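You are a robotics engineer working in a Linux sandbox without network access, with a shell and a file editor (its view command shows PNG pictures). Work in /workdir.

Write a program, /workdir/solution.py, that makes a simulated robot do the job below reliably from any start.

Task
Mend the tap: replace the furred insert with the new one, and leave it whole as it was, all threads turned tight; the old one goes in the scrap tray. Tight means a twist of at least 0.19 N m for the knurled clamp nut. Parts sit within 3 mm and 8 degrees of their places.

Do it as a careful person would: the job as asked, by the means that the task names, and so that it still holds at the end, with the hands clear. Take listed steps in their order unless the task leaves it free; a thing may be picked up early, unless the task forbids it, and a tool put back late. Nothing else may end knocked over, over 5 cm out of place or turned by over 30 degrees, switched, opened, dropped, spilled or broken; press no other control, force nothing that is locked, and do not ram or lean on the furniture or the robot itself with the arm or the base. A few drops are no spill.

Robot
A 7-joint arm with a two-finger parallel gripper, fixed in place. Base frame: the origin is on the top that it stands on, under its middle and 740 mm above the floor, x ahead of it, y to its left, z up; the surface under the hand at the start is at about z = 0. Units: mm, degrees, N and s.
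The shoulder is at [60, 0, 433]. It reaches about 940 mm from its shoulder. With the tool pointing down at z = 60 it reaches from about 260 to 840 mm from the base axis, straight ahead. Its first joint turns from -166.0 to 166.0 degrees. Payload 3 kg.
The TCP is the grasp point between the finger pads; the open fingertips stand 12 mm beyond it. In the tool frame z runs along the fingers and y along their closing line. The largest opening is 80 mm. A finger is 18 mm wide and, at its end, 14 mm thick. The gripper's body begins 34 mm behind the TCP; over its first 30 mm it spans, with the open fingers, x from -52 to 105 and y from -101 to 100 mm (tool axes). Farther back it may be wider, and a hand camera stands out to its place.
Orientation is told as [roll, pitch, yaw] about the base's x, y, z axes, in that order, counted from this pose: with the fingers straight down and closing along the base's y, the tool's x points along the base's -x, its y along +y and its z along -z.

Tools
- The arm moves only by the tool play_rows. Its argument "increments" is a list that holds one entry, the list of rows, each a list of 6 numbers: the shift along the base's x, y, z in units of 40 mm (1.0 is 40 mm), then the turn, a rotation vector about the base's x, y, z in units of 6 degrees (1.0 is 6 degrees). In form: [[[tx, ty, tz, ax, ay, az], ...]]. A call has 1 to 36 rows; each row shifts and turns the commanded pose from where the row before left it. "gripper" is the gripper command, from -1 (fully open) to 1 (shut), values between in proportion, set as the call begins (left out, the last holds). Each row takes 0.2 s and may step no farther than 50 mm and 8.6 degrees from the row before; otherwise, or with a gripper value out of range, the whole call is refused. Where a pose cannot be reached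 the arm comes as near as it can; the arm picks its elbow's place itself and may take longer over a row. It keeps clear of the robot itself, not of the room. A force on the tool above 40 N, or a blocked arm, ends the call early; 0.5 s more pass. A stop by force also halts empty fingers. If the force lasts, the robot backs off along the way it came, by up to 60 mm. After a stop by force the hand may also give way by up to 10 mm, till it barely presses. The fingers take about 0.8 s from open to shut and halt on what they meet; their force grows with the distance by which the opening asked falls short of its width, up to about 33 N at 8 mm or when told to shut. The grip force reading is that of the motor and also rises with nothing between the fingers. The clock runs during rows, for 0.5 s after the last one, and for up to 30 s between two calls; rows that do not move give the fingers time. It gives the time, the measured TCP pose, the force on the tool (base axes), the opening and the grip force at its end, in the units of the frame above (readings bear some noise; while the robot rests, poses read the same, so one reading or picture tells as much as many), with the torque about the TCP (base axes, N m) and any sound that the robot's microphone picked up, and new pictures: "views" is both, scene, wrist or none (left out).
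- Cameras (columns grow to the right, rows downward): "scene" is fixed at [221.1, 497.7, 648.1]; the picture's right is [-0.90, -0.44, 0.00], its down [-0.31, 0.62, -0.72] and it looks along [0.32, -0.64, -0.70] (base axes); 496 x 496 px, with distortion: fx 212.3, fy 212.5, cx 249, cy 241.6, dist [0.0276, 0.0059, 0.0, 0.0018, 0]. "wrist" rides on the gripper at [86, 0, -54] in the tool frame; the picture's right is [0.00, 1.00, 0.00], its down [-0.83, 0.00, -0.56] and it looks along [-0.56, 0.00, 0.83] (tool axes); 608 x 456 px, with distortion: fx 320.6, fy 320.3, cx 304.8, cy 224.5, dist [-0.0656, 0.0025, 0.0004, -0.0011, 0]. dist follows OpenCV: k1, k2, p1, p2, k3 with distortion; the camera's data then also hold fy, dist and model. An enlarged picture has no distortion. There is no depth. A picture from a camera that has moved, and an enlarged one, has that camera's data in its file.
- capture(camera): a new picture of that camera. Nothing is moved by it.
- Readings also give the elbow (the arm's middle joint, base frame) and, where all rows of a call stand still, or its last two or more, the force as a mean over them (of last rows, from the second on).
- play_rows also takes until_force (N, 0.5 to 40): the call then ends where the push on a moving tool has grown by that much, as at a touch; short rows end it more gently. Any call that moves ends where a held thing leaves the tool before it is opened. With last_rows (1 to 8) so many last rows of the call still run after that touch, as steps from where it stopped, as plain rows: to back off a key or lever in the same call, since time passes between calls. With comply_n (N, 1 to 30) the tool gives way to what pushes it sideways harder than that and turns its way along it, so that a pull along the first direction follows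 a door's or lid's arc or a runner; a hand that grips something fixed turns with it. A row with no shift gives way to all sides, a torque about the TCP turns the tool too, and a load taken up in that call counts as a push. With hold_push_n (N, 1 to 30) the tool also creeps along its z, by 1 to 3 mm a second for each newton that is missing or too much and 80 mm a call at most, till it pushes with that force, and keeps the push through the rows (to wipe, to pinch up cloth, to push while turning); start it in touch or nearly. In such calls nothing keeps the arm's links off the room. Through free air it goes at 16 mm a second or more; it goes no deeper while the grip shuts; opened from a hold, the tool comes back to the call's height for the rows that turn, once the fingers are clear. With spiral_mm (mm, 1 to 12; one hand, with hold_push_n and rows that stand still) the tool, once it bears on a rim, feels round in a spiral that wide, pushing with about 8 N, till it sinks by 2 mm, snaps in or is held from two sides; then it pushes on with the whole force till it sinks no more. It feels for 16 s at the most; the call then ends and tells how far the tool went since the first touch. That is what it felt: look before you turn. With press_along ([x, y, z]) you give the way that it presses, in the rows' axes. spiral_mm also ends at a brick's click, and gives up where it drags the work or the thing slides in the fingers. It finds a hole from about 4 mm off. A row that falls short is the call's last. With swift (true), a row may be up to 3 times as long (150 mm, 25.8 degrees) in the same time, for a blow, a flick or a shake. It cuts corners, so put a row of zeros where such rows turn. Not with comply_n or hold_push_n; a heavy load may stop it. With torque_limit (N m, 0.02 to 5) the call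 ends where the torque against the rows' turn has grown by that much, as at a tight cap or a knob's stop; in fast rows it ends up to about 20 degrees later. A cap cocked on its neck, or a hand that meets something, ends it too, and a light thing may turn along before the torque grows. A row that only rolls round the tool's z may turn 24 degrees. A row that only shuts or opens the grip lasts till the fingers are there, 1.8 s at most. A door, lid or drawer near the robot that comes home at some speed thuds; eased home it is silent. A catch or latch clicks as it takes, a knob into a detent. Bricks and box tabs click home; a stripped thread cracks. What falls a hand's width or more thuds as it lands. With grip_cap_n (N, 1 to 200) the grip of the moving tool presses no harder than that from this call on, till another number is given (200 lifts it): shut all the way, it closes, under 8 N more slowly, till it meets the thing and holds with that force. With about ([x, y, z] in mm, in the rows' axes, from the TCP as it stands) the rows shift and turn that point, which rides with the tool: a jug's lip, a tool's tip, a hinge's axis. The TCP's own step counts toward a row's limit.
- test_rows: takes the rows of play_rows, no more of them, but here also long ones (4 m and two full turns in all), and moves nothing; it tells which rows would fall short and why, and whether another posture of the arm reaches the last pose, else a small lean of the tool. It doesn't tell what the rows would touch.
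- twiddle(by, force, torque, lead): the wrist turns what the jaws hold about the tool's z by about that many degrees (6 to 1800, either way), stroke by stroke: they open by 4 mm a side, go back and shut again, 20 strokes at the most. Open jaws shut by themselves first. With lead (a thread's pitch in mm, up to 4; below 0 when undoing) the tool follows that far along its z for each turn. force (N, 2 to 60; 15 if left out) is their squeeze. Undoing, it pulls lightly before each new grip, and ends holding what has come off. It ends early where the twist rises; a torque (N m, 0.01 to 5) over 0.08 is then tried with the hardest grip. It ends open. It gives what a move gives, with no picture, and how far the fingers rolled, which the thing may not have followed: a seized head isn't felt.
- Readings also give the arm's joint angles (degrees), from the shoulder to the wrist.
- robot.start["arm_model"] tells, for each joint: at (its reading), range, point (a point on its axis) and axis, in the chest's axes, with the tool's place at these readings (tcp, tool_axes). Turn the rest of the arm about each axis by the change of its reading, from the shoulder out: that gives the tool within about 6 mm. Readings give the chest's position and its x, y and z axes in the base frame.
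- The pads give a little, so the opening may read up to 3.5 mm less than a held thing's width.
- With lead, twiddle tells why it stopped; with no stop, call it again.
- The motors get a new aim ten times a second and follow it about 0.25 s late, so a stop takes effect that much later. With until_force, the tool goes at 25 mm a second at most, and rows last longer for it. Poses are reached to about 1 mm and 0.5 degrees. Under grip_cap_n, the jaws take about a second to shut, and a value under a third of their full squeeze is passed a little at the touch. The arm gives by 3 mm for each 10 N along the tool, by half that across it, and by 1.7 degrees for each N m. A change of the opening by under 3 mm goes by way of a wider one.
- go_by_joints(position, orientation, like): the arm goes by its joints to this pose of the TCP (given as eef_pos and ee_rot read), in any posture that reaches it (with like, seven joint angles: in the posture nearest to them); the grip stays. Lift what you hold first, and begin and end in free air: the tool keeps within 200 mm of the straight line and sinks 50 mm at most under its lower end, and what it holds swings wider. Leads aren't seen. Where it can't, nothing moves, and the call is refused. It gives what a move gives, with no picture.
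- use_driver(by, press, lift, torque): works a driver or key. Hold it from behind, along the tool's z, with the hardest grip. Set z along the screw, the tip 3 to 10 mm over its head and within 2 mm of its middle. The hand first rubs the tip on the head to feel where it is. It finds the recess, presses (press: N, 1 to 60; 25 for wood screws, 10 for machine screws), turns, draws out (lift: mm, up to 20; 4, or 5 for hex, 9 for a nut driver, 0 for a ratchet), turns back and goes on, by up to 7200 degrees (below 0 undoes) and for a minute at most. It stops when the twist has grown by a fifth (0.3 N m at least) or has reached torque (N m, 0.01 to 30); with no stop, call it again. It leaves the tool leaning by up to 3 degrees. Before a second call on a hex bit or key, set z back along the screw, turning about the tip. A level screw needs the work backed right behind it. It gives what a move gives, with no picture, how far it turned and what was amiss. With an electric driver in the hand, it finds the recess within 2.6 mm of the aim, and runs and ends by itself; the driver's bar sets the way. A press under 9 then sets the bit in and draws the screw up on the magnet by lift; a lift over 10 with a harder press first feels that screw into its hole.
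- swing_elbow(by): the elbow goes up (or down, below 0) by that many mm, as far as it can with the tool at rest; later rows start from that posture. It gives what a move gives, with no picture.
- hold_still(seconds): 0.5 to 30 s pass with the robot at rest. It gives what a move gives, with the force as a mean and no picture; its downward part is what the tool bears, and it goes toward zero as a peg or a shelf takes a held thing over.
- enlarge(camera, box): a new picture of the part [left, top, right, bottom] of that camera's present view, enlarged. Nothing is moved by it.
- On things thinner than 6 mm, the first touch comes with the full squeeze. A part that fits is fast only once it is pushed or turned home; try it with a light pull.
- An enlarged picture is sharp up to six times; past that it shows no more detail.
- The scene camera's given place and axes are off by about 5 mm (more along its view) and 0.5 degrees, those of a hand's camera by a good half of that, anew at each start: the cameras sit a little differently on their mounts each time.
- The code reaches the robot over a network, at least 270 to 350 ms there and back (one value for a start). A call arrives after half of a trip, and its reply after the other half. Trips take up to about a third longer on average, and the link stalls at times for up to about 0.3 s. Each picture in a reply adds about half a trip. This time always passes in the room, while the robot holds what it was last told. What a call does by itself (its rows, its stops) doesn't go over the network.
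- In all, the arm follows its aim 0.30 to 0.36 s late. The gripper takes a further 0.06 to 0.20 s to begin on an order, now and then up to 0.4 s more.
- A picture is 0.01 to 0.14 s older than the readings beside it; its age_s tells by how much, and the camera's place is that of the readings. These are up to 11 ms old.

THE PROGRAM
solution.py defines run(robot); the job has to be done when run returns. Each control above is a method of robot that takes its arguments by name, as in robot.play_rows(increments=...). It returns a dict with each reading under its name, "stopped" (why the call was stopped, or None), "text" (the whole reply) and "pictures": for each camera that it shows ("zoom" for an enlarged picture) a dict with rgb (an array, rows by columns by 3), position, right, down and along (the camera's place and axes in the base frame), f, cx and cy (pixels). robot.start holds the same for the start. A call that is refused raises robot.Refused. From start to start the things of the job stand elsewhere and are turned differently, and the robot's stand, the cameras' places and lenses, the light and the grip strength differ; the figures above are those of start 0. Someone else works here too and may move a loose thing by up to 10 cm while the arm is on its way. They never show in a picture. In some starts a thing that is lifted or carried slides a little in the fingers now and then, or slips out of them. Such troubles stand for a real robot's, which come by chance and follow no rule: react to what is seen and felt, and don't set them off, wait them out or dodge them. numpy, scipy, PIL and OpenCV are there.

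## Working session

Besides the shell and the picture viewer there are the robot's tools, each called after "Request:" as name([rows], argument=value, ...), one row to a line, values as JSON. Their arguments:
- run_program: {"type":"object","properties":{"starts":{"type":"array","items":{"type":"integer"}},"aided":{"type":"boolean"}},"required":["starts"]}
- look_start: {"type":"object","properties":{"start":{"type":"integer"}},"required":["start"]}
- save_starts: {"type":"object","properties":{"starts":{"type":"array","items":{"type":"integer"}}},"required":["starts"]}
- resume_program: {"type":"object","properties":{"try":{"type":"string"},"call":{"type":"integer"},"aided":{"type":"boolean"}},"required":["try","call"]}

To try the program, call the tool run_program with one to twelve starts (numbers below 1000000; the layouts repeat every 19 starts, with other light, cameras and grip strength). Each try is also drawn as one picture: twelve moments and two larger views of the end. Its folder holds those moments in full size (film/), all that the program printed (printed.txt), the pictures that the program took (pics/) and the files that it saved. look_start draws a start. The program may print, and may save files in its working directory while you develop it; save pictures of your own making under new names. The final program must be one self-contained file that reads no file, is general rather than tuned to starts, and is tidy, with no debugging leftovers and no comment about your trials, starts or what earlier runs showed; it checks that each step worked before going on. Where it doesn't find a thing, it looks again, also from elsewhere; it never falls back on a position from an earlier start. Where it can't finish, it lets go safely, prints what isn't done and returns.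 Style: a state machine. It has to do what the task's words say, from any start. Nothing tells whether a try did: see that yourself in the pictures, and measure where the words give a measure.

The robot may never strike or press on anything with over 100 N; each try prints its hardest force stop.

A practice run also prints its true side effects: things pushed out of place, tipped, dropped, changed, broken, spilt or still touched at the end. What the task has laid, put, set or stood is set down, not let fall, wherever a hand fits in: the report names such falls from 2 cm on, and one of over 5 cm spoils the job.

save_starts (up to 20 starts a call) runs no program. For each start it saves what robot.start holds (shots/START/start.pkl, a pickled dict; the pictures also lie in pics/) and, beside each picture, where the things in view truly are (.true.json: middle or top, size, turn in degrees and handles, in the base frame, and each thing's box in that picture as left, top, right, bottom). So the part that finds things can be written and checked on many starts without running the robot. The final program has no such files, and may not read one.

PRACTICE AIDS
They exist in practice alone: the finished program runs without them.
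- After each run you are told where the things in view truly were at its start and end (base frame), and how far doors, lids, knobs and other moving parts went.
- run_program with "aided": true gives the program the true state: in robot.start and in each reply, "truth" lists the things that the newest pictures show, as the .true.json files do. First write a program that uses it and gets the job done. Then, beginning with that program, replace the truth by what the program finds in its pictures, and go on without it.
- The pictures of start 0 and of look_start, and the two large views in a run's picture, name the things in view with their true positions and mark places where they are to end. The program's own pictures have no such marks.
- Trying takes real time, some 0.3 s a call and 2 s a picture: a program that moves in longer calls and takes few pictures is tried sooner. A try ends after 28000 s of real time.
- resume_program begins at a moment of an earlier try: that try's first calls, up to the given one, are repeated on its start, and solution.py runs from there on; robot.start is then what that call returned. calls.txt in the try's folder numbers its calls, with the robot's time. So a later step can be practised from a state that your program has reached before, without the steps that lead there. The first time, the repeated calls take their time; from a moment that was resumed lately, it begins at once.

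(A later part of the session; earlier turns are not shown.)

```bash
cd /workdir; ls; wc -l src/*.py; cat src/f_job.py
```

```text
__pycache__
build.sh
bundle.py
dev.py
dims.json
dv.py
exp
exp1.py
exp2.py
fake.py
hook.py
hook2.py
ld.py
lg.sh
lst.py
mend.py
mk.sh
mont.py
pics
runs
shots
solution.py
src
src_v1
src_v2
src_v3
src_v4
start0
state.pkl
sub.py
  173 src/a_geometry.py
  107 src/b_things.py
  351 src/c_vision.py
  259 src/d_arm.py
  311 src/e_bench.py
  457 src/f_job.py
   83 src/z_dev.py
 1741 total


# ---------------------------------------------------------------- the job

STROKE = (-70.0, 170.0)   # the hand's twist at the two ends of a stroke on the nut
TIGHT, FIRM = 0.21, 0.29   # N m: enough for the nut, and the most that is asked of it
FIT_TURNS = (0, 0, 4, -4, 8, -8)
SWING_LAG = 28   # how far short of plumb the pinched lever hangs
MOST_TRIES = 12


class Job:
    """A state machine: each state is a method that gives the next one, or None at the end.

    Each step takes one part (look, grasp, lift), delivers it (park, scrap or fit) and checks it.
    """

    def __init__(self, robot):
        self.refusal = robot.Refused
        self.arm = Arm(robot)
        self.things = things = Things()
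        self.bench = Bench(things)
        self.steps = ([(part, self.park) for part in things.stack] + [(things.old, self.scrap)]
                      + [(part, self.fit) for part in [things.new] + things.stack[::-1]])
        self.home = self.arm.tool[:2, 3]
        self.views = []
        self.guide = None        # where the thing stands that the next part must slip over
        self.nut_is_on = True
        self.tries = self.misfits = self.bumps = 0

    @property
    def part(self):
        return self.steps[0][0]

    @property
    def deliver(self):
        return self.steps[0][1]

    def run(self):
        state = self.survey
        while state:
            try:
                state = state()
            except (Setback, self.refusal) as trouble:
                print(f"Setback: {trouble}")
                self.tries += 1
                if state in (self.give_up, self.finish):
                    return
                if self.tries >= MOST_TRIES:
                    state = self.give_up
                elif isinstance(trouble, HemmedIn) and state != self.shove:
                    state = self.shove
                else:
                    state = self.after_slip if isinstance(trouble, Slipped) else self.back_off

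    # ------------------------------------------------------------ moves that states share

    def travel(self, goal, opening=None):
        width = self.arm.opening if opening is None else opening
        self.arm.move(*self.bench.route(self.arm, goal, width), opening=opening)

    def limber(self):
        """Straightens the arm, high over the tap, if its posture has drifted."""
        if self.arm.is_bent():
            high = upright(apply(self.bench.tap, (0, 0, 390)), MIDDLE_TWIST)
            with suppress(OutOfReach):
                self.travel(high)
            if self.arm.tool[2, 3] > 150:
                self.arm.straighten(high)

    def confirm(self, part):
        """Looks closely whether a part stands where it is thought to, and notes its pose."""
        self.travel(raised(self.bench.grasp(part, self.arm), HOVER), WIDE_OPEN)
        found = locate(part, self.arm.look_at(part, part.pose, 14), part.pose, 14)
        if found is not None:
            part.pose = found
        return found is not None

    def sightings(self, thing):
        """Poses that a thing may have, as seen from above its last place and round the tap."""
        tap = self.bench.tap[:2, 3]
        away = thing.pose[:2, 3] - tap
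        vantages = [tap + away * min(1, 280 / (norm(away) + 1))]
        vantages += [tap + 140 * heading(turn) for turn in (0, 120, 240)]
        seen = []
        for vantage in vantages:
            self.travel(upright((*vantage, 350), twist_of(self.arm.aim)))
            guesses = [pose(vantage) @ rest for rest in thing.rests(1)]
            views = self.bench.masked(self.arm.look_round(), thing)
            places = candidates(thing, views, guesses, 330, partial(self.bench.is_open, thing))
            fresh = (place for place in places
                     if all(norm(thing.middle(place) - middle) > 22 for middle in seen))
            for place in islice(fresh, 2):
                seen.append(thing.middle(place))
                yield place

    def inspect(self, part, sighting):
        """Looks at a spot from four sides; gives the part's pose if it is there in any way."""
        arm, bench = self.arm, self.bench
        middle = part.middle(sighting)
        if sighting[2, 3] > 80:
            z, likeness = 290, 0.5
            guesses = [raised(bench.tap, foot) for foot in np.arange(part.seat, part.mouth + 4, 6)]
        else:
            z, likeness = 230 if bench.room_at(middle) > 140 else 320, 0.42
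            guesses = [pose(middle[:2]) @ rest for rest in part.rests(4)]
        self.travel(upright((*middle[:2], z), twist_of(arm.aim)), WIDE_OPEN)
        frame = pose(middle - (0, 0, part.height / 2), yaw_of(sighting))
        views = bench.masked(arm.look_round(lambda: arm.look_at(part, frame, 40)), part)
        return identify(part, views, guesses, partial(bench.is_open, part), likeness)

    def set_down(self, tool):
        """Lowers the held part until the surface bears it, and lets go."""
        arm, part, z = self.arm, self.part, tool[2, 3]
        borne = arm.feel(z - 10, 4, slow=18) or not part.stands
        if not borne or abs(arm.tool[2, 3] - z) > 15:
            raise Setback(f"the {part.name} did not come to rest where it should")
        arm.let_go(12 if part is self.things.old else 24)

    def grip_nut(self, twist, squeeze):
        """Winds the open hand back round the nut and grips it."""
        arm, nut = self.arm, self.things.nut
        nut.pose = raised(self.bench.tap, nut.seat)
        arm.spin(twist)
        arm.ease(upright(apply(nut.pose, (0, 0, nut.grip + 0.7)), twist))
        arm.shut_on(nut, squeeze)

    def nip_up(self):
        """Turns the nut on by small steps; gives the twist that it bears in the last of them."""
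        torques = []
        while len(torques) < 3 or (len(torques) < 8 and np.mean(torques[-3:]) < FIRM):
            self.arm.spin(twist_of(self.arm.aim) - 2.5)
            torques.append(self.arm.torque)
        return np.mean(torques[-3:])

    # ------------------------------------------------------------ states

    def survey(self):
        """Finds the tap, the tray, the new insert and the free table."""
        arm, things, bench = self.arm, self.things, self.bench
        vantage = self.home + 130 * heading(100 * self.tries) * bool(self.tries)
        arm.move(raised(arm.aim, 450 - arm.aim[2, 3]), upright((*vantage, 450), twist_of(arm.aim)),
                 wary=bool(self.tries))
        self.views += arm.look_round()
        for rank, (guess, _) in enumerate(find_taps(self.views, vantage, 560)):
            above = upright((*guess[:2, 3], 430), twist_of(arm.aim))
            if shortfall(above) == 0:
                arm.move(above, wary=bool(rank or self.tries))
                views = arm.look_round()
                tap, agreement = fit_tap(self.views + views, reconcile(views, guess[:2, 3]))
                if agreement > 0.44:
                    break
        else:
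            raise Setback("the tap was not found")
        self.views += views
        arm.move(upright((*tap[:2, 3], 260), twist_of(arm.aim)))
        near = arm.look_round()
        tap, _ = fit_tap(self.views + near, tap)
        arm.camera.table_colour = np.median(colours_on(views + near, tap, 160, 0), 0)
        for thing in (things.tray, things.new):
            places = candidates(thing, self.views + near, [pose(tap[:2, 3])], 480)
            if not places:
                raise Setback(f"the {thing.name} was not found")
            thing.pose = places[0]
        for part in things.stack + [things.old]:
            part.pose = part.fitted(tap)
        bench.tap = tap
        bench.map_clutter(self.views)
        self.tries = 0
        return self.look

    def look(self):
        """Makes sure of the place of the step's part."""
        self.limber()
        if self.part is self.things.nut and self.nut_is_on:
            return self.find_axis
        return self.grasp if self.part.stands and self.confirm(self.part) else self.search

    def search(self):
        """Looks for a part that has been moved or has fallen: on the tap, then on the table."""
        part, tap = self.part, self.bench.tap
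        likely = [part.fitted(tap)] if apart(part.pose, tap) < 100 else []
        for sighting in chain(likely, self.sightings(part)):
            found = self.inspect(part, sighting)
            if found is not None:
                part.pose = found
                return self.grasp
        self.tries += 4
        raise Setback(f"the {part.name} was not found")

    def grasp(self):
        """Takes the part, unless it has come to its place by itself."""
        arm, part, bench = self.arm, self.part, self.bench
        if (part is self.things.collar and bench.is_seated(part)
                or part is self.things.old and bench.in_tray(part)):
            return self.advance
        tool = bench.grasp(part, arm)
        self.travel(raised(tool, 42), part.width + 26)
        arm.ease(raised(tool, 27))
        arm.feel(tool[2, 3], 10, step=4)
        if abs(arm.tool[2, 3] - tool[2, 3]) > 3:
            self.bumps += 1
            trouble = Setback if self.bumps % 2 or bench.on_tap(part) else HemmedIn
            raise trouble(f"the hand met something on its way to the {part.name}")
        by_handle = part.handle and apart(tool, part.pose) > part.handle
        arm.shut_on(part, LIGHT if by_handle else HARD)
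        return self.dangle if by_handle else self.lift

    def shove(self):
        """Pushes a part with the shut fingers to where the hand has room to take it."""
        arm, part = self.arm, self.part
        start, end = self.bench.sweep(part)
        self.travel(raised(start, part.height + 20))
        arm.follow([arm.aim], opening=0)
        if not arm.feel(start[2, 3], 6):
            arm.follow(leg(arm.aim, end, 4), until_force=8)
            part.pose = end @ inv(start) @ part.pose
        arm.move(raised(arm.aim, 120))
        return self.search

    def dangle(self):
        """Lets the fallen lever swing in a light pinch until it hangs along the fingers."""
        arm = self.arm
        side = np.sign(arm.held[0, 3])
        pivot = pose(apply(arm.held, HANDLE_END))
        if arm.feel(150, 10):
            arm.let_go()
            raise Setback("the lever is caught")
        high = raised(arm.aim, 160)
        arm.move(high, high @ pose(pitch=side * SWING_LAG))
        arm.follow([arm.aim] * 2, opening=0, grip_cap_n=HARD)
        view = arm.look()
        swings = (pivot @ pose((0, 0, slide), pitch=-side * angle) @ inv(pivot)
                  for angle, slide in product(range(65, 116, 5), (3, 9, 15, 21)))
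        seen, _ = ranked(refine(LEVER, [view], arm.tool @ swing @ arm.held, [2, 2, 2, 2, 2, 2])
                         for swing in swings)[0]
        arm.held = inv(arm.tool) @ seen
        return self.regrasp

    def find_axis(self):
        """Measures the tap's axis and the camera's error closely, on the nut."""
        arm, nut = self.arm, self.things.nut
        self.travel(upright(apply(self.bench.tap, (0, 0, 215)), twist_of(arm.aim)), WIDE_OPEN)
        nut.pose = nut.fitted(self.bench.tap)
        views = arm.look_round(lambda: arm.look_at(nut, nut.pose, 8))
        arm.camera.doubt(arm.camera.error)
        placed, agreement = refine(NUT + BOSS.raised(21).bare(), views, nut.pose,
                                   [2, 2, 0, 0, 0, 0], (3, 2, 1.2, 0.8, 0.6), calibrate=True)
        if agreement > nut.likeness:
            self.bench.tap = moved_to(self.bench.tap, placed[:2, 3])
        elif not self.tries:
            raise Setback("the clamp nut was not seen on the tap")
        arm.ease(upright(apply(self.bench.tap, (0, 0, 180)), twist_of(arm.aim)), nut.width + 18)
        if arm.feel(nut.seat + nut.grip + 2, 10):
            raise Setback("the hand met something on its way to the clamp nut")
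        return self.tighten if self.deliver == self.fit else self.unscrew

    def unscrew(self):
        """Turns the nut stroke by stroke until a light pull finds it free."""
        arm = self.arm
        for stroke in range(9):
            self.grip_nut(STROKE[0], HARD)
            arm.spin(STROKE[1], rise=1.2)
            if (stroke >= 4 or self.tries) and not arm.feel(arm.aim[2, 3] + 12, 10, step=2):
                self.nut_is_on = False
                return self.lift
            arm.let_go(15)
        raise Setback("the clamp nut did not come off")

    def lift(self):
        """Draws the held part out of the tap, or raises it off the table."""
        arm, part = self.arm, self.part
        rise = 25
        if self.bench.on_tap(part):
            rise = part.mouth + 10 - part.pose[2, 3]
        if arm.feel(arm.aim[2, 3] + rise, 15):
            self.nut_is_on |= part is self.things.nut and self.bench.on_tap(part)
            raise Setback(f"the {part.name} is caught")
        if part.handle and self.bench.is_under_spout(part):
            arm.move(pose(-90 * heading(yaw_of(part.pose))) @ arm.aim, wary=True)
        return self.carry

    def carry(self):
        return self.deliver if tilt_of(self.arm.held @ DOWN) < 10 else self.regrasp

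    def park(self):
        part = self.part
        tool = self.bench.parking(part, self.arm)
        self.travel(raised(tool, 70))
        self.set_down(tool)
        self.bench.tried.clear()
        if part.stands:
            part.pose = pose(part.pose[:2, 3], yaw_of(part.pose)) @ part.rest
        return self.check

    def regrasp(self):
        """Puts a part that is held aslant on free table, to take it again in a better way."""
        self.arm.move(raised(self.arm.aim, max(0, 230 - self.arm.aim[2, 3])))
        self.park()
        drawn = self.arm.aim @ pose((0, 0, -35))
        self.arm.move(drawn, raised(drawn, 170))
        self.tries += 1
        return self.look if self.tries < MOST_TRIES else self.give_up

    def scrap(self):
        """Makes sure of the tray's place and stands the furred insert in it."""
        arm, tray = self.arm, self.things.tray
        for guess in chain([tray.pose], self.sightings(tray)):
            tray.pose = guess
            self.travel(raised(self.bench.scrapping(self.part, arm), HOVER))
            found = locate(tray, arm.look(), guess, 20)
            if found is not None:
                break
        else:
            raise Setback("the scrap tray was not found")
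        tray.pose = found
        tool = self.bench.scrapping(self.part, arm)
        self.travel(raised(tool, 45))
        arm.ease(raised(tool, 32))
        self.set_down(tool)
        self.part.pose = pose((*self.part.pose[:2, 3], TRAY_FLOOR), yaw_of(self.part.pose))
        return self.check

    def fit(self):
        """Sees how the part sits in the fingers, lines it up and pushes it home."""
        arm, part, bench = self.arm, self.part, self.bench
        attempt, crosswise = divmod(self.misfits, 2 if part.period == 90 else 1)
        turn = FIT_TURNS[attempt % len(FIT_TURNS)] * bool(part.period) + 90 * crosswise
        place = bench.tap[:2, 3] if self.guide is None or attempt % 2 else self.guide
        target = pose((*place, part.seat), yaw_of(bench.tap) + turn)
        twist = (twist_of(arm.aim) + MIDDLE_TWIST) / 2
        twist = STROKE[1] if part is self.things.nut else twist
        lead = part.mouth - part.seat
        self.travel(raised(bench.fitting(part, arm.held, target, twist), lead + 16))
        seen = locate_held(part, arm.look_at(part, part.pose, 6), part.pose)
        if seen is not None:
            arm.held = inv(arm.tool) @ seen
        if tilt_of(arm.held @ DOWN) > 10:
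            return self.regrasp
        tool = bench.fitting(part, arm.held, target, twist)
        arm.ease(raised(tool, lead + 4))
        if not self.push_home(tool[2, 3]):
            self.misfits += 1
            raise Setback(f"the {part.name} did not go home")
        if apart(arm.tool, tool) > 1.2:
            arm.follow([moved_to(arm.aim, tool[:2, 3])] * 2)
        part.pose = pose((*place, part.seat), yaw_of(part.pose)) @ part.sag
        if part is self.things.nut:
            return self.tighten
        arm.let_go()
        return self.check

    def push_home(self, z):
        """Pushes lightly, then a little harder, then feeling round; tells whether it is home."""
        arm = self.arm
        for force, spiral in ((5, False), (10, False), (5, True)):
            if spiral:
                arm.follow([arm.aim] * 10, hold_push_n=6, spiral_mm=3)
            touched = arm.feel(z - 7, force, step=3)
            if touched and abs(arm.tool[2, 3] - z) < 2.5:
                return True
        return False

    def tighten(self):
        """Turns the nut on stroke by stroke until the wrist feels it tight."""
        arm, nut = self.arm, self.things.nut
        self.nut_is_on = True
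        fast_strokes = 3 if arm.part is nut else 0
        for stroke in range(9):
            if arm.part is None:
                self.grip_nut(STROKE[1], GENTLE)
            rate = 22 if stroke < fast_strokes else 7.2
            stopped = arm.spin(STROKE[0], rise=-1.2, rate=rate, torque_limit=0.17)
            if (stopped or arm.torque > 0.15) and self.nip_up() >= TIGHT:
                arm.let_go()
                nut.pose = nut.fitted(self.bench.tap)
                return self.check
            arm.let_go(15)
        raise Setback("the clamp nut did not get tight")

    def check(self):
        """Backs away and makes sure that the part stays where it belongs."""
        arm, part, things = self.arm, self.part, self.things
        arm.move(raised(arm.aim, HOVER))
        found = locate(part, arm.look_at(part, part.pose, 10), part.pose, 10)
        if found is None:
            raise Setback(f"the {part.name} is not seen where it was put")
        part.pose = found
        if self.deliver == self.fit:
            askew = abs(wrap(yaw_of(found) - yaw_of(self.bench.tap))) * (part is things.lever)
            if apart(found, self.bench.tap) > 2.5 or askew > 3:
                raise Setback(f"the {part.name} sits askew")
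            self.guide = found[:2, 3] if part is things.new else None
            if part in (things.shroud, things.ring):
                view = arm.look_at(things.cartridge, things.cartridge.pose, 4)
                stem, _ = refine(STEM, [view], things.cartridge.pose, [1.5, 1.5, 0, 0, 0, 3])
                self.guide = stem[:2, 3]
        return self.advance

    def advance(self):
        self.steps.pop(0)
        self.tries = self.misfits = self.bumps = 0
        return self.look if self.steps else self.finish

    def back_off(self):
        """After a setback: comes clear and takes the step up again."""
        arm = self.arm
        if self.bench.tap is None:
            return self.survey
        if arm.part is self.things.nut and self.nut_is_on:
            arm.let_go()
        with suppress(OutOfReach):
            if arm.part:
                self.lift()
            else:
                arm.feel(arm.aim[2, 3] + 50, 15)
        self.limber()
        return self.carry if arm.part else self.look

    def after_slip(self):
        """Lowers whatever the fingers still pinch, opens them and looks for the part.

        The cartridge may have lost its loose pressure ring, which then gets a step of its own.
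        """
        arm, part, things = self.arm, self.part, self.things
        if part is things.cartridge and things.collar.pose is None:
            part.shape = CORE + COLLAR.raised(23.4).bare()
            things.collar.pose = things.collar.fitted(self.bench.tap)
            self.steps.insert(self.steps.index((things.nut, self.fit)), (things.collar, self.fit))
        arm.part = None
        arm.follow([arm.aim] * 3)
        if arm.opening > 3:
            arm.feel(max(arm.aim[2, 3] - 150, 14), 4, step=3)
        arm.follow([arm.aim], opening=arm.span + 26)
        arm.feel(arm.aim[2, 3] + 50, 15)
        self.limber()
        return self.search

    def finish(self):
        self.arm.move(raised(self.arm.aim, 340 - self.arm.aim[2, 3]))

    def give_up(self):
        """Tells what is not done, stands down what is held and comes clear."""
        verbs = {self.park: "take off", self.scrap: "scrap", self.fit: "fit"}
        print("Not done:", "; ".join(f"{verbs[how]} the {part.name}" for part, how in self.steps))
        if self.arm.part:
            try:
                self.lift()
                self.park()
            except Setback:
                self.arm.feel(10, 5, step=3)
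                self.arm.let_go()
        return self.finish


def run(robot):
    Job(robot).run()
```

```bash
cd /workdir; cat src/d_arm.py src/e_bench.py
```

```text
# ---------------------------------------------------------------- the arm

SHOULDER = np.array([60.0, 0.0, 433.0])
UPPER_ARM, FOREARM = 327.0, 393.0
DOWN = pose(pitch=180)
WIDE_OPEN = 80.0
HARD, GENTLE, LIGHT = 200, 28, 4   # caps on the grip's force
ROW_UNITS = np.repeat([40, 6], 3)   # mm and degrees
LEAST_TWIST, MIDDLE_TWIST, MOST_TWIST = -90.0, 45.0, 180.0


class Setback(Exception):
    """A step did not work; it may be tried again."""


class OutOfReach(Setback):
    """The arm fell short of a pose."""


class HemmedIn(Setback):
    """The hand has no room to take the part."""


class Slipped(Setback):
    """The part has left the fingers."""


def bearing(place):
    return math.degrees(math.atan2(place[1] - SHOULDER[1], place[0] - SHOULDER[0]))


def twist_of(tool):
    """The hand's turn against the arm's own direction."""
    return wrap(yaw_of(tool @ DOWN) - bearing(tool[:, 3]) - MIDDLE_TWIST) + MIDDLE_TWIST


def upright(place, twist):
    """The tool's pose with the fingers straight down."""
    return pose(place, bearing(place) + twist) @ DOWN


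def wrist_of(tool):
    """How far the wrist is out from the shoulder, and how far over it."""
    out, along = np.r_[heading(bearing(tool[:, 3])), 0], tool[:3, 2]
    wrist = tool[:3, 3] - SHOULDER - 207 * along - 88 * (out - (out @ along) * along)
    return wrist @ out, wrist[2]


def shortfall(tool):
    """How far a pose must move out from the base (in, below 0) to be well within reach."""
    out, up = wrist_of(tool)
    least, most = (math.sqrt(max(r * r - up * up, 0)) - out for r in (218, 703))
    return min(max(0, least, 228 - norm(tool[:2, 3] - SHOULDER[:2])), most)


def strain(tool):
    """Roughly how far the sixth joint must bend back beyond an easy angle."""
    out, up = wrist_of(tool)
    span = math.hypot(out, up)
    slope = math.acos(min((FOREARM ** 2 + span ** 2 - UPPER_ARM ** 2) / (2 * FOREARM * span), 1))
    lean = math.asin(tool[:2, 2] @ heading(bearing(tool[:, 3])))
    return max(0, math.degrees(slope + lean - math.atan2(up, out)) - 102)


def within_reach(tool):
    return pose(shortfall(tool) * heading(bearing(tool[:, 3]))) @ tool


def in_reach(tool):
    return shortfall(tool) == 0 and LEAST_TWIST + 10 <= twist_of(tool) <= MOST_TWIST - 10


def between(start, end, shares):
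    """Poses on the straight way from one to another, with the wrist turning within its range."""
    def terms(tool):
        lean = tool @ inv(upright(tool[:3, 3], twist_of(tool)))
        return np.r_[tool[:3, 3], twist_of(tool),
                     Rotation.from_matrix(lean[:3, :3]).as_rotvec(degrees=True)]

    first, last = terms(start), terms(end)
    mixes = (first + share * (last - first) for share in shares)
    return [jogged(upright(x[:3], x[3]), np.r_[0, 0, 0, x[4:]]) for x in mixes]


def steps_through(poses):
    """The shifts and turns that lead from the first pose through the others."""
    poses = np.array(poses)
    turns = Rotation.from_matrix(poses[1:, :3, :3] @ poses[:-1, :3, :3].transpose(0, 2, 1))
    return np.hstack([np.diff(poses[:, :3, 3], axis=0), turns.as_rotvec(degrees=True)])


def rows_through(poses):
    return [(steps_through(poses) / ROW_UNITS).tolist()]


def leg(start, end, step=42.0, rate=8.0):
    """Poses to an end, at most step mm and rate degrees apart, with a soft start and stop."""
    count = max(norm(end[:3, 3] - start[:3, 3]) / step, abs(twist_of(end) - twist_of(start)) / rate)
    ramp = 3 if step > 10 else 1
    while True:
        count = math.ceil(count) + 1
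        speeds = np.minimum(np.minimum(np.arange(count) + 1, np.arange(count, 0, -1)), ramp)
        poses = between(start, end, np.cumsum(speeds) / speeds.sum())
        poses = [within_reach(tool) for tool in poses]
        steps = steps_through([within_reach(start)] + poses)
        over = max(norm(steps[:, :3], axis=1).max() / step, norm(steps[:, 3:], axis=1).max() / rate)
        if over <= 1:
            return poses
        count = count * min(over, 1.2) - 0.5


class Arm:
    """Moves the hand, keeps its readings and takes its pictures."""

    def __init__(self, robot):
        self.robot = robot
        self.part = None    # what the fingers hold
        self.held = None    # its pose in the tool's frame
        self.span = None    # the opening with which it was taken
        self.read(robot.start)
        self.aim = self.tool
        self.camera = Camera(robot.start["pictures"]["wrist"], self.tool)

    def read(self, reply):
        roll, pitch, yaw = reply["ee_rot"]
        self.tool = pose(reply["eef_pos"], yaw, pitch, roll) @ DOWN
        self.opening = reply["grip_width"]
        self.torque = reply["moment"][2]
        self.joints = reply["joint angles"]

    def is_bent(self):
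        """Whether the elbow or the wrist has drifted far out of the arm's upright plane."""
        return max(abs(self.joints[2]), abs(self.joints[4])) > 35

    def straighten(self, tool):
        """Goes to an upright pose in the plain posture; needs free air all round."""
        place = tool[:3, 3]
        like = [bearing(place), 0, 0, self.joints[3], 0, 50, -twist_of(tool)]
        self.read(self.robot.go_by_joints(position=place.tolist(), like=like,
                                          orientation=[0, 0, yaw_of(tool @ DOWN)]))
        self.aim = tool

    def reaches(self, tool):
        """Asks the arm whether it can come down to a pose from where it is."""
        ends = [raised(end, max(0, 220 - end[2, 3])) for end in (self.aim, tool)]
        way = [within_reach(step) for step in between(*ends, np.linspace(0, 1, 5))]
        reply = self.robot.test_rows(increments=rows_through([self.aim, *way, raised(tool, -5)]))
        return f"{len(way) + 1} (row" not in reply["text"]

    def first_in_reach(self, options):
        """Of (pose, merit) pairs, the best pose that the arm reaches."""
        tools = [tool for tool, _ in ranked(options)]
        if not tools:
            raise Setback("no pose for the hand is within reach")
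        return next(filter(self.reaches, tools[:8] + tools[8:80:4]), tools[0])

    def follow(self, poses, opening=None, **options):
        """Plays the rows through the poses; tells whether a touch or twist ended them early."""
        if opening is not None:
            options["gripper"] = float(np.clip(1 - opening / 40, -1, 1))
        guarded = options.keys() & {"until_force", "torque_limit", "hold_push_n"}
        stopped = None
        while poses and not stopped:
            batch, poses = poses[:36], poses[36:]
            reply = self.robot.play_rows(increments=rows_through([self.aim] + batch), **options)
            self.read(reply)
            stopped = reply["stopped"] or ""
            miss = steps_through([self.tool, batch[-1]])
            short = "out of reach" in reply["text"] and not stopped and norm(miss) > 4
            if "row's line" in stopped:
                self.aim = raised(batch[-1], self.tool[2, 3] - batch[-1][2, 3])
            elif stopped or short or "hold_push_n" in options:
                self.aim = self.tool
            else:
                self.aim = batch[-1]
            if self.part:
                self.part.pose = self.tool @ self.held
                if self.opening < self.span - 6:
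                    raise Slipped(f"the {self.part.name} slipped from the fingers")
            if short:
                raise OutOfReach("a pose was out of reach")
            if stopped and not guarded:
                raise Setback(stopped)
        return bool(stopped)

    def move(self, *goals, opening=None, wary=False):
        """Goes by way of the goals; when wary, slowly and only until it touches something."""
        goals = [within_reach(goal) for goal in goals]
        poses = [tool for start, end in zip([self.aim] + goals, goals) for tool in leg(start, end)]
        if self.follow(poses, opening, **({"until_force": 8} if wary else {})):
            raise Setback("the hand met something on its way")

    def ease(self, goal, opening=None):
        """Comes slowly to a pose in free air nearby, and learns from what it is missed by."""
        for _ in range(3):
            self.follow(leg(self.aim, goal, 5, 3) + [goal], opening)
            close = norm(self.tool[:3, 3] - goal[:3, 3]) < 1.5
            self.aim = between(self.aim, self.tool, [0.35 if close else 0.8])[0]
            if close:
                return

    def feel(self, z, force, step=5.0, slow=0.0):
        """Goes straight up or down to a height, the last mm slowly; tells whether it touched."""
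        end = raised(self.aim, z - self.aim[2, 3])
        if slow and self.aim[2, 3] > z + slow:
            poses = leg(self.aim, raised(end, slow), step) + leg(raised(end, slow), end, 2)
        else:
            poses = leg(self.aim, end, 2 if slow else step)
        return self.follow(poses, until_force=force)

    def spin(self, twist, rise=0.0, rate=22.0, **options):
        """Turns the hand on the spot."""
        start = upright(self.aim[:3, 3], twist_of(self.aim))
        end = upright(self.aim[:3, 3] + [0, 0, rise], twist)
        return self.follow([start] + leg(start, end, 5, rate), **options)

    def shut_on(self, part, squeeze=HARD):
        """Closes the fingers and makes sure that they hold the part."""
        self.follow([self.aim], opening=0, grip_cap_n=squeeze)
        if not part.is_held_by(self.opening):
            self.follow([self.aim], opening=part.width + 26)
            raise Setback(f"the fingers did not close on the {part.name}")
        self.part, self.held, self.span = part, inv(self.tool) @ part.pose, self.opening
        self.held[1, 3] = 0

    def let_go(self, gap=24.0):
        self.part = None
        self.follow([self.aim], opening=self.opening + gap)

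    def look(self):
        picture = self.robot.capture(camera="wrist")["pictures"]["wrist"]
        return View(self.camera, picture, self.opening)

    def look_at(self, thing, placed, margin):
        """An enlarged view of the room that a thing takes at a pose, with a margin round it."""
        low, high = (f(thing.shape.outline(), 0) for f in (np.min, np.max))
        corners = np.array(np.meshgrid(*zip(low - [margin, margin, 0], high + [margin, margin, 0])))
        to_camera = inv(self.tool @ self.camera.mount) @ placed
        pixels = to_pixels(self.camera.lens, apply(to_camera, corners.reshape(3, -1).T))
        size = np.array(self.camera.lens["rgb"].shape[1::-1])
        pixels = np.clip(pixels, 0, size)
        half = size / 2 * np.clip((np.ptp(pixels, axis=0) / size).max(), 1 / 6, 1)
        if half[0] > 0.45 * size[0]:
            return self.look()
        middle = np.clip((pixels.min(0) + pixels.max(0)) / 2, half, size - half)
        box = [int(x) for x in np.r_[middle - half, middle + half]]
        picture = self.robot.enlarge(camera="wrist", box=box)["pictures"]["zoom"]
        return View(self.camera, picture, self.opening)

    def look_round(self, take=None):
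        """Views to four sides from where the hand stands."""
        twists = np.linspace(LEAST_TWIST, MOST_TWIST, 4)
        views = []
        for twist in twists if twist_of(self.aim) < MIDDLE_TWIST else twists[::-1]:
            self.spin(twist)
            views.append((take or self.look)())
        return views


# ---------------------------------------------------------------- room to move

HAND_BOXES = [((-52, -101, -150), (40, 101, -34)), ((0, -60, -150), (112, 60, -34)),
              ((-60, -60, -290), (60, 60, -150))]
WRIST_BOX = [((-250, -100, 135), (40, 100, 500))]
CLUTTER_HEIGHT = 300.0
STAND_RADIUS, STAND_HEIGHT = 300.0, 110.0   # the robot's own stand
HOVER = 65.0
STOOP = 27.0   # the most that the hand can lean to its camera's side, down at the table


def gap_to(boxes, frame, points):
    """The least distance from boxes in a frame to the points; below 0 if some lie inside."""
    local = apply(inv(frame), points)
    gaps = []
    for low, high in boxes:
        outside = np.maximum(low - local, local - high)
        gaps.append(norm(np.maximum(outside, 0), axis=1) + np.minimum(outside.max(1), 0))
    return np.min(gaps, initial=200.0)


def clearance(tool, opening, points, part=None, held=None):
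    """The least distance from the hand and a held part to the points."""
    half = opening / 2
    fingers = [((-9, -half - 14, -5), (9, half + 14, 12)),
               ((-11, -half - 30, -34), (11, half + 30, -5))]
    points = points[np.abs(points[:, :2] - tool[:2, 3]).max(1) < 200 + 200 * norm(tool[:2, 2])]
    return min(gap_to(HAND_BOXES + fingers, tool, points),
               gap_to(part.shape.boxes(), tool @ held, points) if part else np.inf)


def wrist_clearance(place, points):
    return gap_to(WRIST_BOX, pose(place, bearing(place)), points)


class Bench:
    """What stands on the table, and the ways and poses that keep clear of it."""

    CELL, HALF = 5.0, 520.0

    def __init__(self, things):
        self.things = things
        self.tap = None
        self.clutter = np.zeros((0, 3))
        self.tried = []   # places that were chosen for parking

    def map_clutter(self, views):
        """Takes whatever is neither bare table nor a known thing to be a tall obstacle."""
        axis = np.arange(-self.HALF, self.HALF + 1, self.CELL)
        self.grid = np.dstack(np.meshgrid(axis, axis, 0)) + self.tap[:3, 3]
        blocked = cluttered(views, self.grid)
        for placed, low, high in ((self.tap, (-90, -75), (165, 75)),
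                                  (self.things.tray.pose, (-80, -70), (80, 70)),
                                  (self.things.new.pose, (-32, -32), (32, 32))):
            local = apply(inv(placed), self.grid)[..., :2]
            blocked &= ~((local > low) & (local < high)).all(2)
        blocked = ndimage.binary_opening(blocked, iterations=2)
        blocked |= ndimage.binary_fill_holes(ndimage.binary_closing(blocked, iterations=4))
        self.room = ndimage.distance_transform_edt(~blocked) * self.CELL
        rim = self.grid[blocked & ~ndimage.binary_erosion(blocked, border_value=1)][::2]
        walls = np.vstack([rim + [0, 0, z] for z in np.arange(CLUTTER_HEIGHT, 0, -29)])
        by_stand = norm(walls[:, :2], axis=1) < STAND_RADIUS
        self.clutter = walls[~by_stand | (walls[:, 2] < STAND_HEIGHT)]

    def room_at(self, place):
        """How far a place on the table is from the clutter."""
        cell = (place[1::-1] - self.grid[0, 0, 1::-1]) / self.CELL
        return ndimage.map_coordinates(self.room, cell[:, None], order=0)[0]

    def is_open(self, thing, placed):
        """Whether a thing could be at a pose: on the tap, or on the table where nothing else is."""
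        middle = np.r_[thing.middle(placed)[:2], 25]
        gaps = [gap_to(PLATE.boxes(), self.tap, [middle])]
        gaps += [gap_to(other.shape.boxes(), other.pose, [middle])
                 for other in self.things.all if other is not thing]
        return placed[2, 3] > 80 or (min(gaps) > 8 and self.room_at(middle) > 5
                                     and norm(middle) < 880)

    def masked(self, views, sought):
        """The views without the edges of the things on the table that are not sought."""
        known = [(thing.shape, thing.pose) for thing in self.things.all
                 if thing is not sought and not self.on_tap(thing)]
        for view, (shape, placed) in product(views, known + [(PLATE + SPOUT, self.tap)]):
            view.ignore(shape, placed)
        return views

    def solids(self, without=None):
        """Points all over the tap and the loose things."""
        points = [apply(thing.pose, thing.shape.outline()) for thing in self.things.all
                  if thing.pose is not None and thing is not without]
        if self.tap is not None:
            points.append(apply(self.tap, BODY.outline()))
        return np.vstack(points + [np.zeros((0, 3))])

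    def on_tap(self, part):
        return apart(part.pose, self.tap) < 25 and part.pose[2, 3] > 80

    def is_seated(self, part):
        return self.on_tap(part) and part.pose[2, 3] < part.seat + 4

    def is_under_spout(self, part):
        x, y, z = apply(inv(self.tap) @ part.pose, part.shape.outline()).T
        return np.any((20 < x) & (x < 132) & (np.abs(y) < 19) & (z < 60))

    def in_tray(self, part):
        x, y, z = apply(inv(self.things.tray.pose), part.middle(part.pose))
        return abs(x) < 50 and abs(y) < 40 and z < 26

    def route(self, arm, goal, opening):
        """The corners of the lowest way up, across and down that keeps clear of everything."""
        solids = self.solids(arm.part)

        def gaps(poses, points):
            return [clearance(tool, opening, points, arm.part, arm.held) for tool in poses]

        lowest = max(arm.aim[2, 3], goal[2, 3])
        for z in np.arange(lowest, max(lowest + 1, CLUTTER_HEIGHT + 130), 12):
            ends = [within_reach(raised(tool, z - tool[2, 3])) for tool in (arm.aim, goal)]
            across = [within_reach(tool) for tool in between(*ends, np.linspace(0, 1, 20))]
            beside = np.minimum(gaps(across, self.clutter),
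                                [wrist_clearance(tool[:3, 3], self.clutter) for tool in across])
            if (min(gaps(across, solids)) > 14
                    and min(beside) > min(14, beside[0] - 5, beside[-1] - 5)):
                break
        return [end for end, tool in zip(ends, (arm.aim, goal)) if z > tool[2, 3] + 1] + [goal]

    def leeway(self, tool, opening, solids, enough):
        """How well the hand keeps clear; the clutter counts less, as it is mapped too large."""
        return (min(clearance(tool, opening, solids), enough)
                + 0.5 * min(clearance(tool, opening, self.clutter) - enough, 0))

    def upright_grips(self, part, leans):
        """(merit, pose) pairs for taking a standing part from above."""
        stand, turns = part.pose, [(turn, 0) for turn in range(0, 360, 15)]
        if self.is_seated(part):
            stand = pose((*part.pose[:2, 3], part.seat), yaw_of(part.pose))
        if part.handle:
            square = min((0, 180), key=lambda turn: abs(
                twist_of(self.tap @ pose(yaw=turn) @ DOWN) - MIDDLE_TWIST))
            skews = (0,) if self.on_tap(part) else (0, -15, 15, -30, 30)
            turns = [(square + skew, abs(skew)) for skew in skews]
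        for lean, (turn, skew) in product(leans, turns):
            grip = pose((0, 0, part.grip), turn, lean) @ DOWN
            stranded = part.keeps_turn and not in_reach(part.fitted(self.tap) @ grip)
            yield -0.1 * abs(lean) - 0.4 * skew - 8 * stranded, stand @ grip

    @staticmethod
    def fallen_grips(part):
        """(merit, pose) pairs for taking a fallen part: stooping toward its top, or upright."""
        x, y, z = part.pose[:3, 2]
        if z < -0.7:
            waist, grips = part.crown - part.waist - 5, product(range(0, 360, 15), [STOOP])
        else:
            top = math.degrees(math.atan2(y, x))
            waist, grips = part.waist, [(top + 180, STOOP), (top + 180, 0), (top, 0)]
        for turn, lean in grips:
            tool = pose(apply(part.pose, (0, 0, waist)), turn) @ DOWN @ pose(pitch=-lean)
            yield 0.6 * lean, tool @ pose((0, 0, -7))

    @staticmethod
    def lever_grips(part, spot):
        """(merit, pose) pairs for taking the fallen lever from above at a spot of it."""
        x, y, z = apply(part.pose, spot)
        for turn in (0, 180):
            yield 0, pose((x, y, max(z + 5, 14)), yaw_of(part.pose) + turn) @ DOWN

    def grasp(self, part, arm):
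        """The pose in which to take a part.

        Only where it is short of room does the hand lean, or take the fallen lever by its hub.
        """
        if part.stands:
            choices = [(self.upright_grips(part, (0,)), 8),
                       (self.upright_grips(part, (0, -15, 15, -22, 22, -28, 28)), -6)]
        elif part.handle:
            choices = [(self.lever_grips(part, HANDLE_END), 8),
                       (self.lever_grips(part, (0, 0, part.waist)), 2)]
        else:
            choices = [(self.fallen_grips(part), 2)]
        solids = np.zeros((0, 3)) if self.on_tap(part) else self.solids(part)
        opening = part.width + 26
        for grips, least in choices:
            tool = arm.first_in_reach(
                (tool, merit + self.leeway(tool, opening, solids, 25) - 500 * (not in_reach(tool))
                 - 3 * strain(tool) - 0.04 * abs(twist_of(tool) - MIDDLE_TWIST)
                 - 0.02 * abs(twist_of(tool) - twist_of(arm.aim))) for merit, tool in grips)
            if clearance(tool, opening, solids) - 3 * strain(tool) >= least:
                return tool
        raise HemmedIn(f"the hand has no room at the {part.name}")

    def sweep(self, part):
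        """The start and end of a push at a part; one that could roll goes best along its axis."""
        solids, middle = self.solids(part), part.middle(part.pose)
        body = apply(part.pose, part.shape.outline()) - middle
        z = max(middle[2] + body[:, 2].max() - 26, part.pose[2, 3] * part.stands + 15)
        standing = solids[solids[:, 2] > 9]
        options = []
        for way, length in product(range(0, 360, 10), (60, 120, 180)):
            ahead, beside = (np.r_[heading(way + turn), 0] for turn in (0, 90))
            behind = (body[np.abs(body @ beside) < 20] @ ahead).min() - 22
            track = [pose(step * ahead) @ part.pose for step in range(30, length + 1, 30)]
            room = [min(gap_to(part.shape.boxes(), placed, standing), self.room_at(placed[:, 3]))
                    for placed in track]
            merit = 0.3 * min(room[-1], 90) - 0.05 * length
            merit -= 0 if part.handle else 60 * abs(part.pose[:3, 2] @ beside)
            for twist in range(-75, 170, 15) if min(room) > 5 else ():
                start = upright(np.r_[middle[:2], z] + behind * ahead, twist)
                tools = [pose(step * ahead) @ start for step in np.linspace(0, length + 12, 4)]
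                if all(in_reach(tool) and clearance(tool, 0, solids) > 0 for tool in tools):
                    free = min(self.leeway(tool, 0, solids, 15) for tool in tools[::3])
                    edgewise = abs(wrap(yaw_of(start) - way, 180))
                    options.append((start, tools[-1], merit + free - 0.1 * edgewise))
        if not options:
            raise HemmedIn(f"the hand has no room to push the {part.name}")
        return ranked(options)[0][:2]

    @staticmethod
    def fitting(part, held, target, twist):
        """The tool's pose that puts a held part at a pose in the tap, nearest to a twist."""
        options = []
        for turn in range(0, 360, max(part.period, 180) if part.period else 5):
            tool = target @ pose(yaw=turn) @ inv(held)
            cost = abs(wrap(turn)) if part.keeps_turn else abs(twist_of(tool) - twist)
            options.append((cost + 500 * (not in_reach(tool)), tool))
        return min(options, key=lambda option: option[0])[1]

    def parking(self, part, arm):
        """The tool's pose that puts the held part on free table, out of later steps' way."""
        for _ in range(8):
            tool = self.free_stand(part, arm)
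            self.tried.append(part.middle(tool @ arm.held)[:2])
            if arm.reaches(tool):
                return tool
        raise Setback(f"no free place for the {part.name} is within reach")

    @staticmethod
    def laying(part, arm):
        """The hand's lean for putting the held part down, and the twists to try with it.

        The hand cannot lean far enough to stand a fallen part quite upright, so the part is let go
        on the edge of its foot and rocks the rest of the way. One that was taken upright across
        its side, or on its head, is laid so that the hand can stoop toward its top next time.
        """
        twists = sorted(range(-30, 151, 30), key=lambda twist: abs(twist - twist_of(arm.aim)))
        if part.handle and abs(arm.held[2, 0]) > 0.7:
            hand = moved_to(pose(pitch=-52) @ inv(arm.held), (0, 0, 0))
            return pose(yaw=-yaw_of(hand @ DOWN)) @ hand, twists
        x, _, z = (arm.held @ inv(part.rest))[:3, 2]
        slant = math.degrees(math.atan2(x, -z))
        if part.handle and tilt_of(arm.held @ DOWN) > 45:
            lean = 0
        elif abs(slant) > 75:
            lean = slant - 102 if slant > 120 else 0
            twists = (140, 115, 90, 20, -20) if slant > 0 else (-40, -65, -15, 160)
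        else:
            sway = 0.55 * math.degrees(math.atan2(2 * part.radius, part.height))
            lean = min(slant, 90 - STOOP - sway)
            if lean > 12:
                twists.sort(key=lambda twist: abs(twist - 10))
        return DOWN @ pose(pitch=lean), twists

    def free_stand(self, part, arm):
        hand, twists = self.laying(part, arm)
        lying = hand @ arm.held
        offset = np.r_[part.middle(lying)[:2], apply(lying, part.shape.outline())[:, 2].min()]
        hand = pose(-offset) @ hand
        obstacles = np.vstack([self.solids(part), self.clutter])
        places = self.grid[::3, ::3][self.room[::3, ::3] > 60]
        spread = norm(places[:, :2], axis=1)
        places = places[(370 < spread) & (spread < 740)]
        way = norm(places - self.tap[:3, 3], axis=1)
        places, way = places[way.argsort()], np.sort(way)
        for farthest, margin in ((260, 26), (300, 18), (340, 12), (500, 12)):
            free = (125 < way) & (way < farthest)
            for spot in self.tried:
                free &= norm(places[:, :2] - spot, axis=1) > 35
            for other in self.things.all:
                if other is not part and not self.on_tap(other):
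                    least = other.extent + part.extent + 2 * margin
                    if other in (self.things.new, self.things.tray) and part.height > 40:
                        least = max(least, 120 + part.extent + margin)
                    free &= norm(places[:, :2] - other.pose[:2, 3], axis=1) > least
            for place in places[free]:
                if wrist_clearance(place, self.clutter) < margin:
                    continue
                for tool in (pose(place, bearing(place) + twist) @ hand for twist in twists):
                    if (in_reach(tool) and strain(tool) < 2 and
                            clearance(tool, arm.opening + 26, obstacles, part, arm.held) > margin):
                        return tool
        raise Setback(f"there is no free place for the {part.name}")

    def scrapping(self, part, arm):
        """The tool's pose that stands the held part in the tray, as near its middle as it can."""
        solids, tray = self.solids(part), self.things.tray.pose
        lean_axis = np.r_[heading(bearing(tray[:, 3]) - 90), 0]
        stands = []
        for lean in (0, 8, 16, 24) if norm(tray[:2, 3]) > 600 else (0,):
            lift = TRAY_FLOOR + part.radius * math.sin(math.radians(lean))
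            for x, y in np.mgrid[-32:33:8, -24:25:8].reshape(2, -1).T:
                stand = nudge(np.r_[apply(tray, (x, y, lift)), lean * lean_axis])
                if shortfall(stand @ inv(arm.held)) == 0:
                    stands.append((0.15 * math.hypot(x, y) + 0.3 * lean, stand))
        options = []
        for cost, stand in sorted(stands, key=lambda option: option[0])[:42:2]:
            tools = [stand @ pose(yaw=turn) @ inv(arm.held) for turn in range(0, 360, 15)]
            options += [(tool, self.leeway(tool, part.width + 12, solids, 15) - cost
                         - 0.02 * abs(twist_of(tool) - MIDDLE_TWIST))
                        for tool in tools if in_reach(tool)]
        return arm.first_in_reach(options)
```

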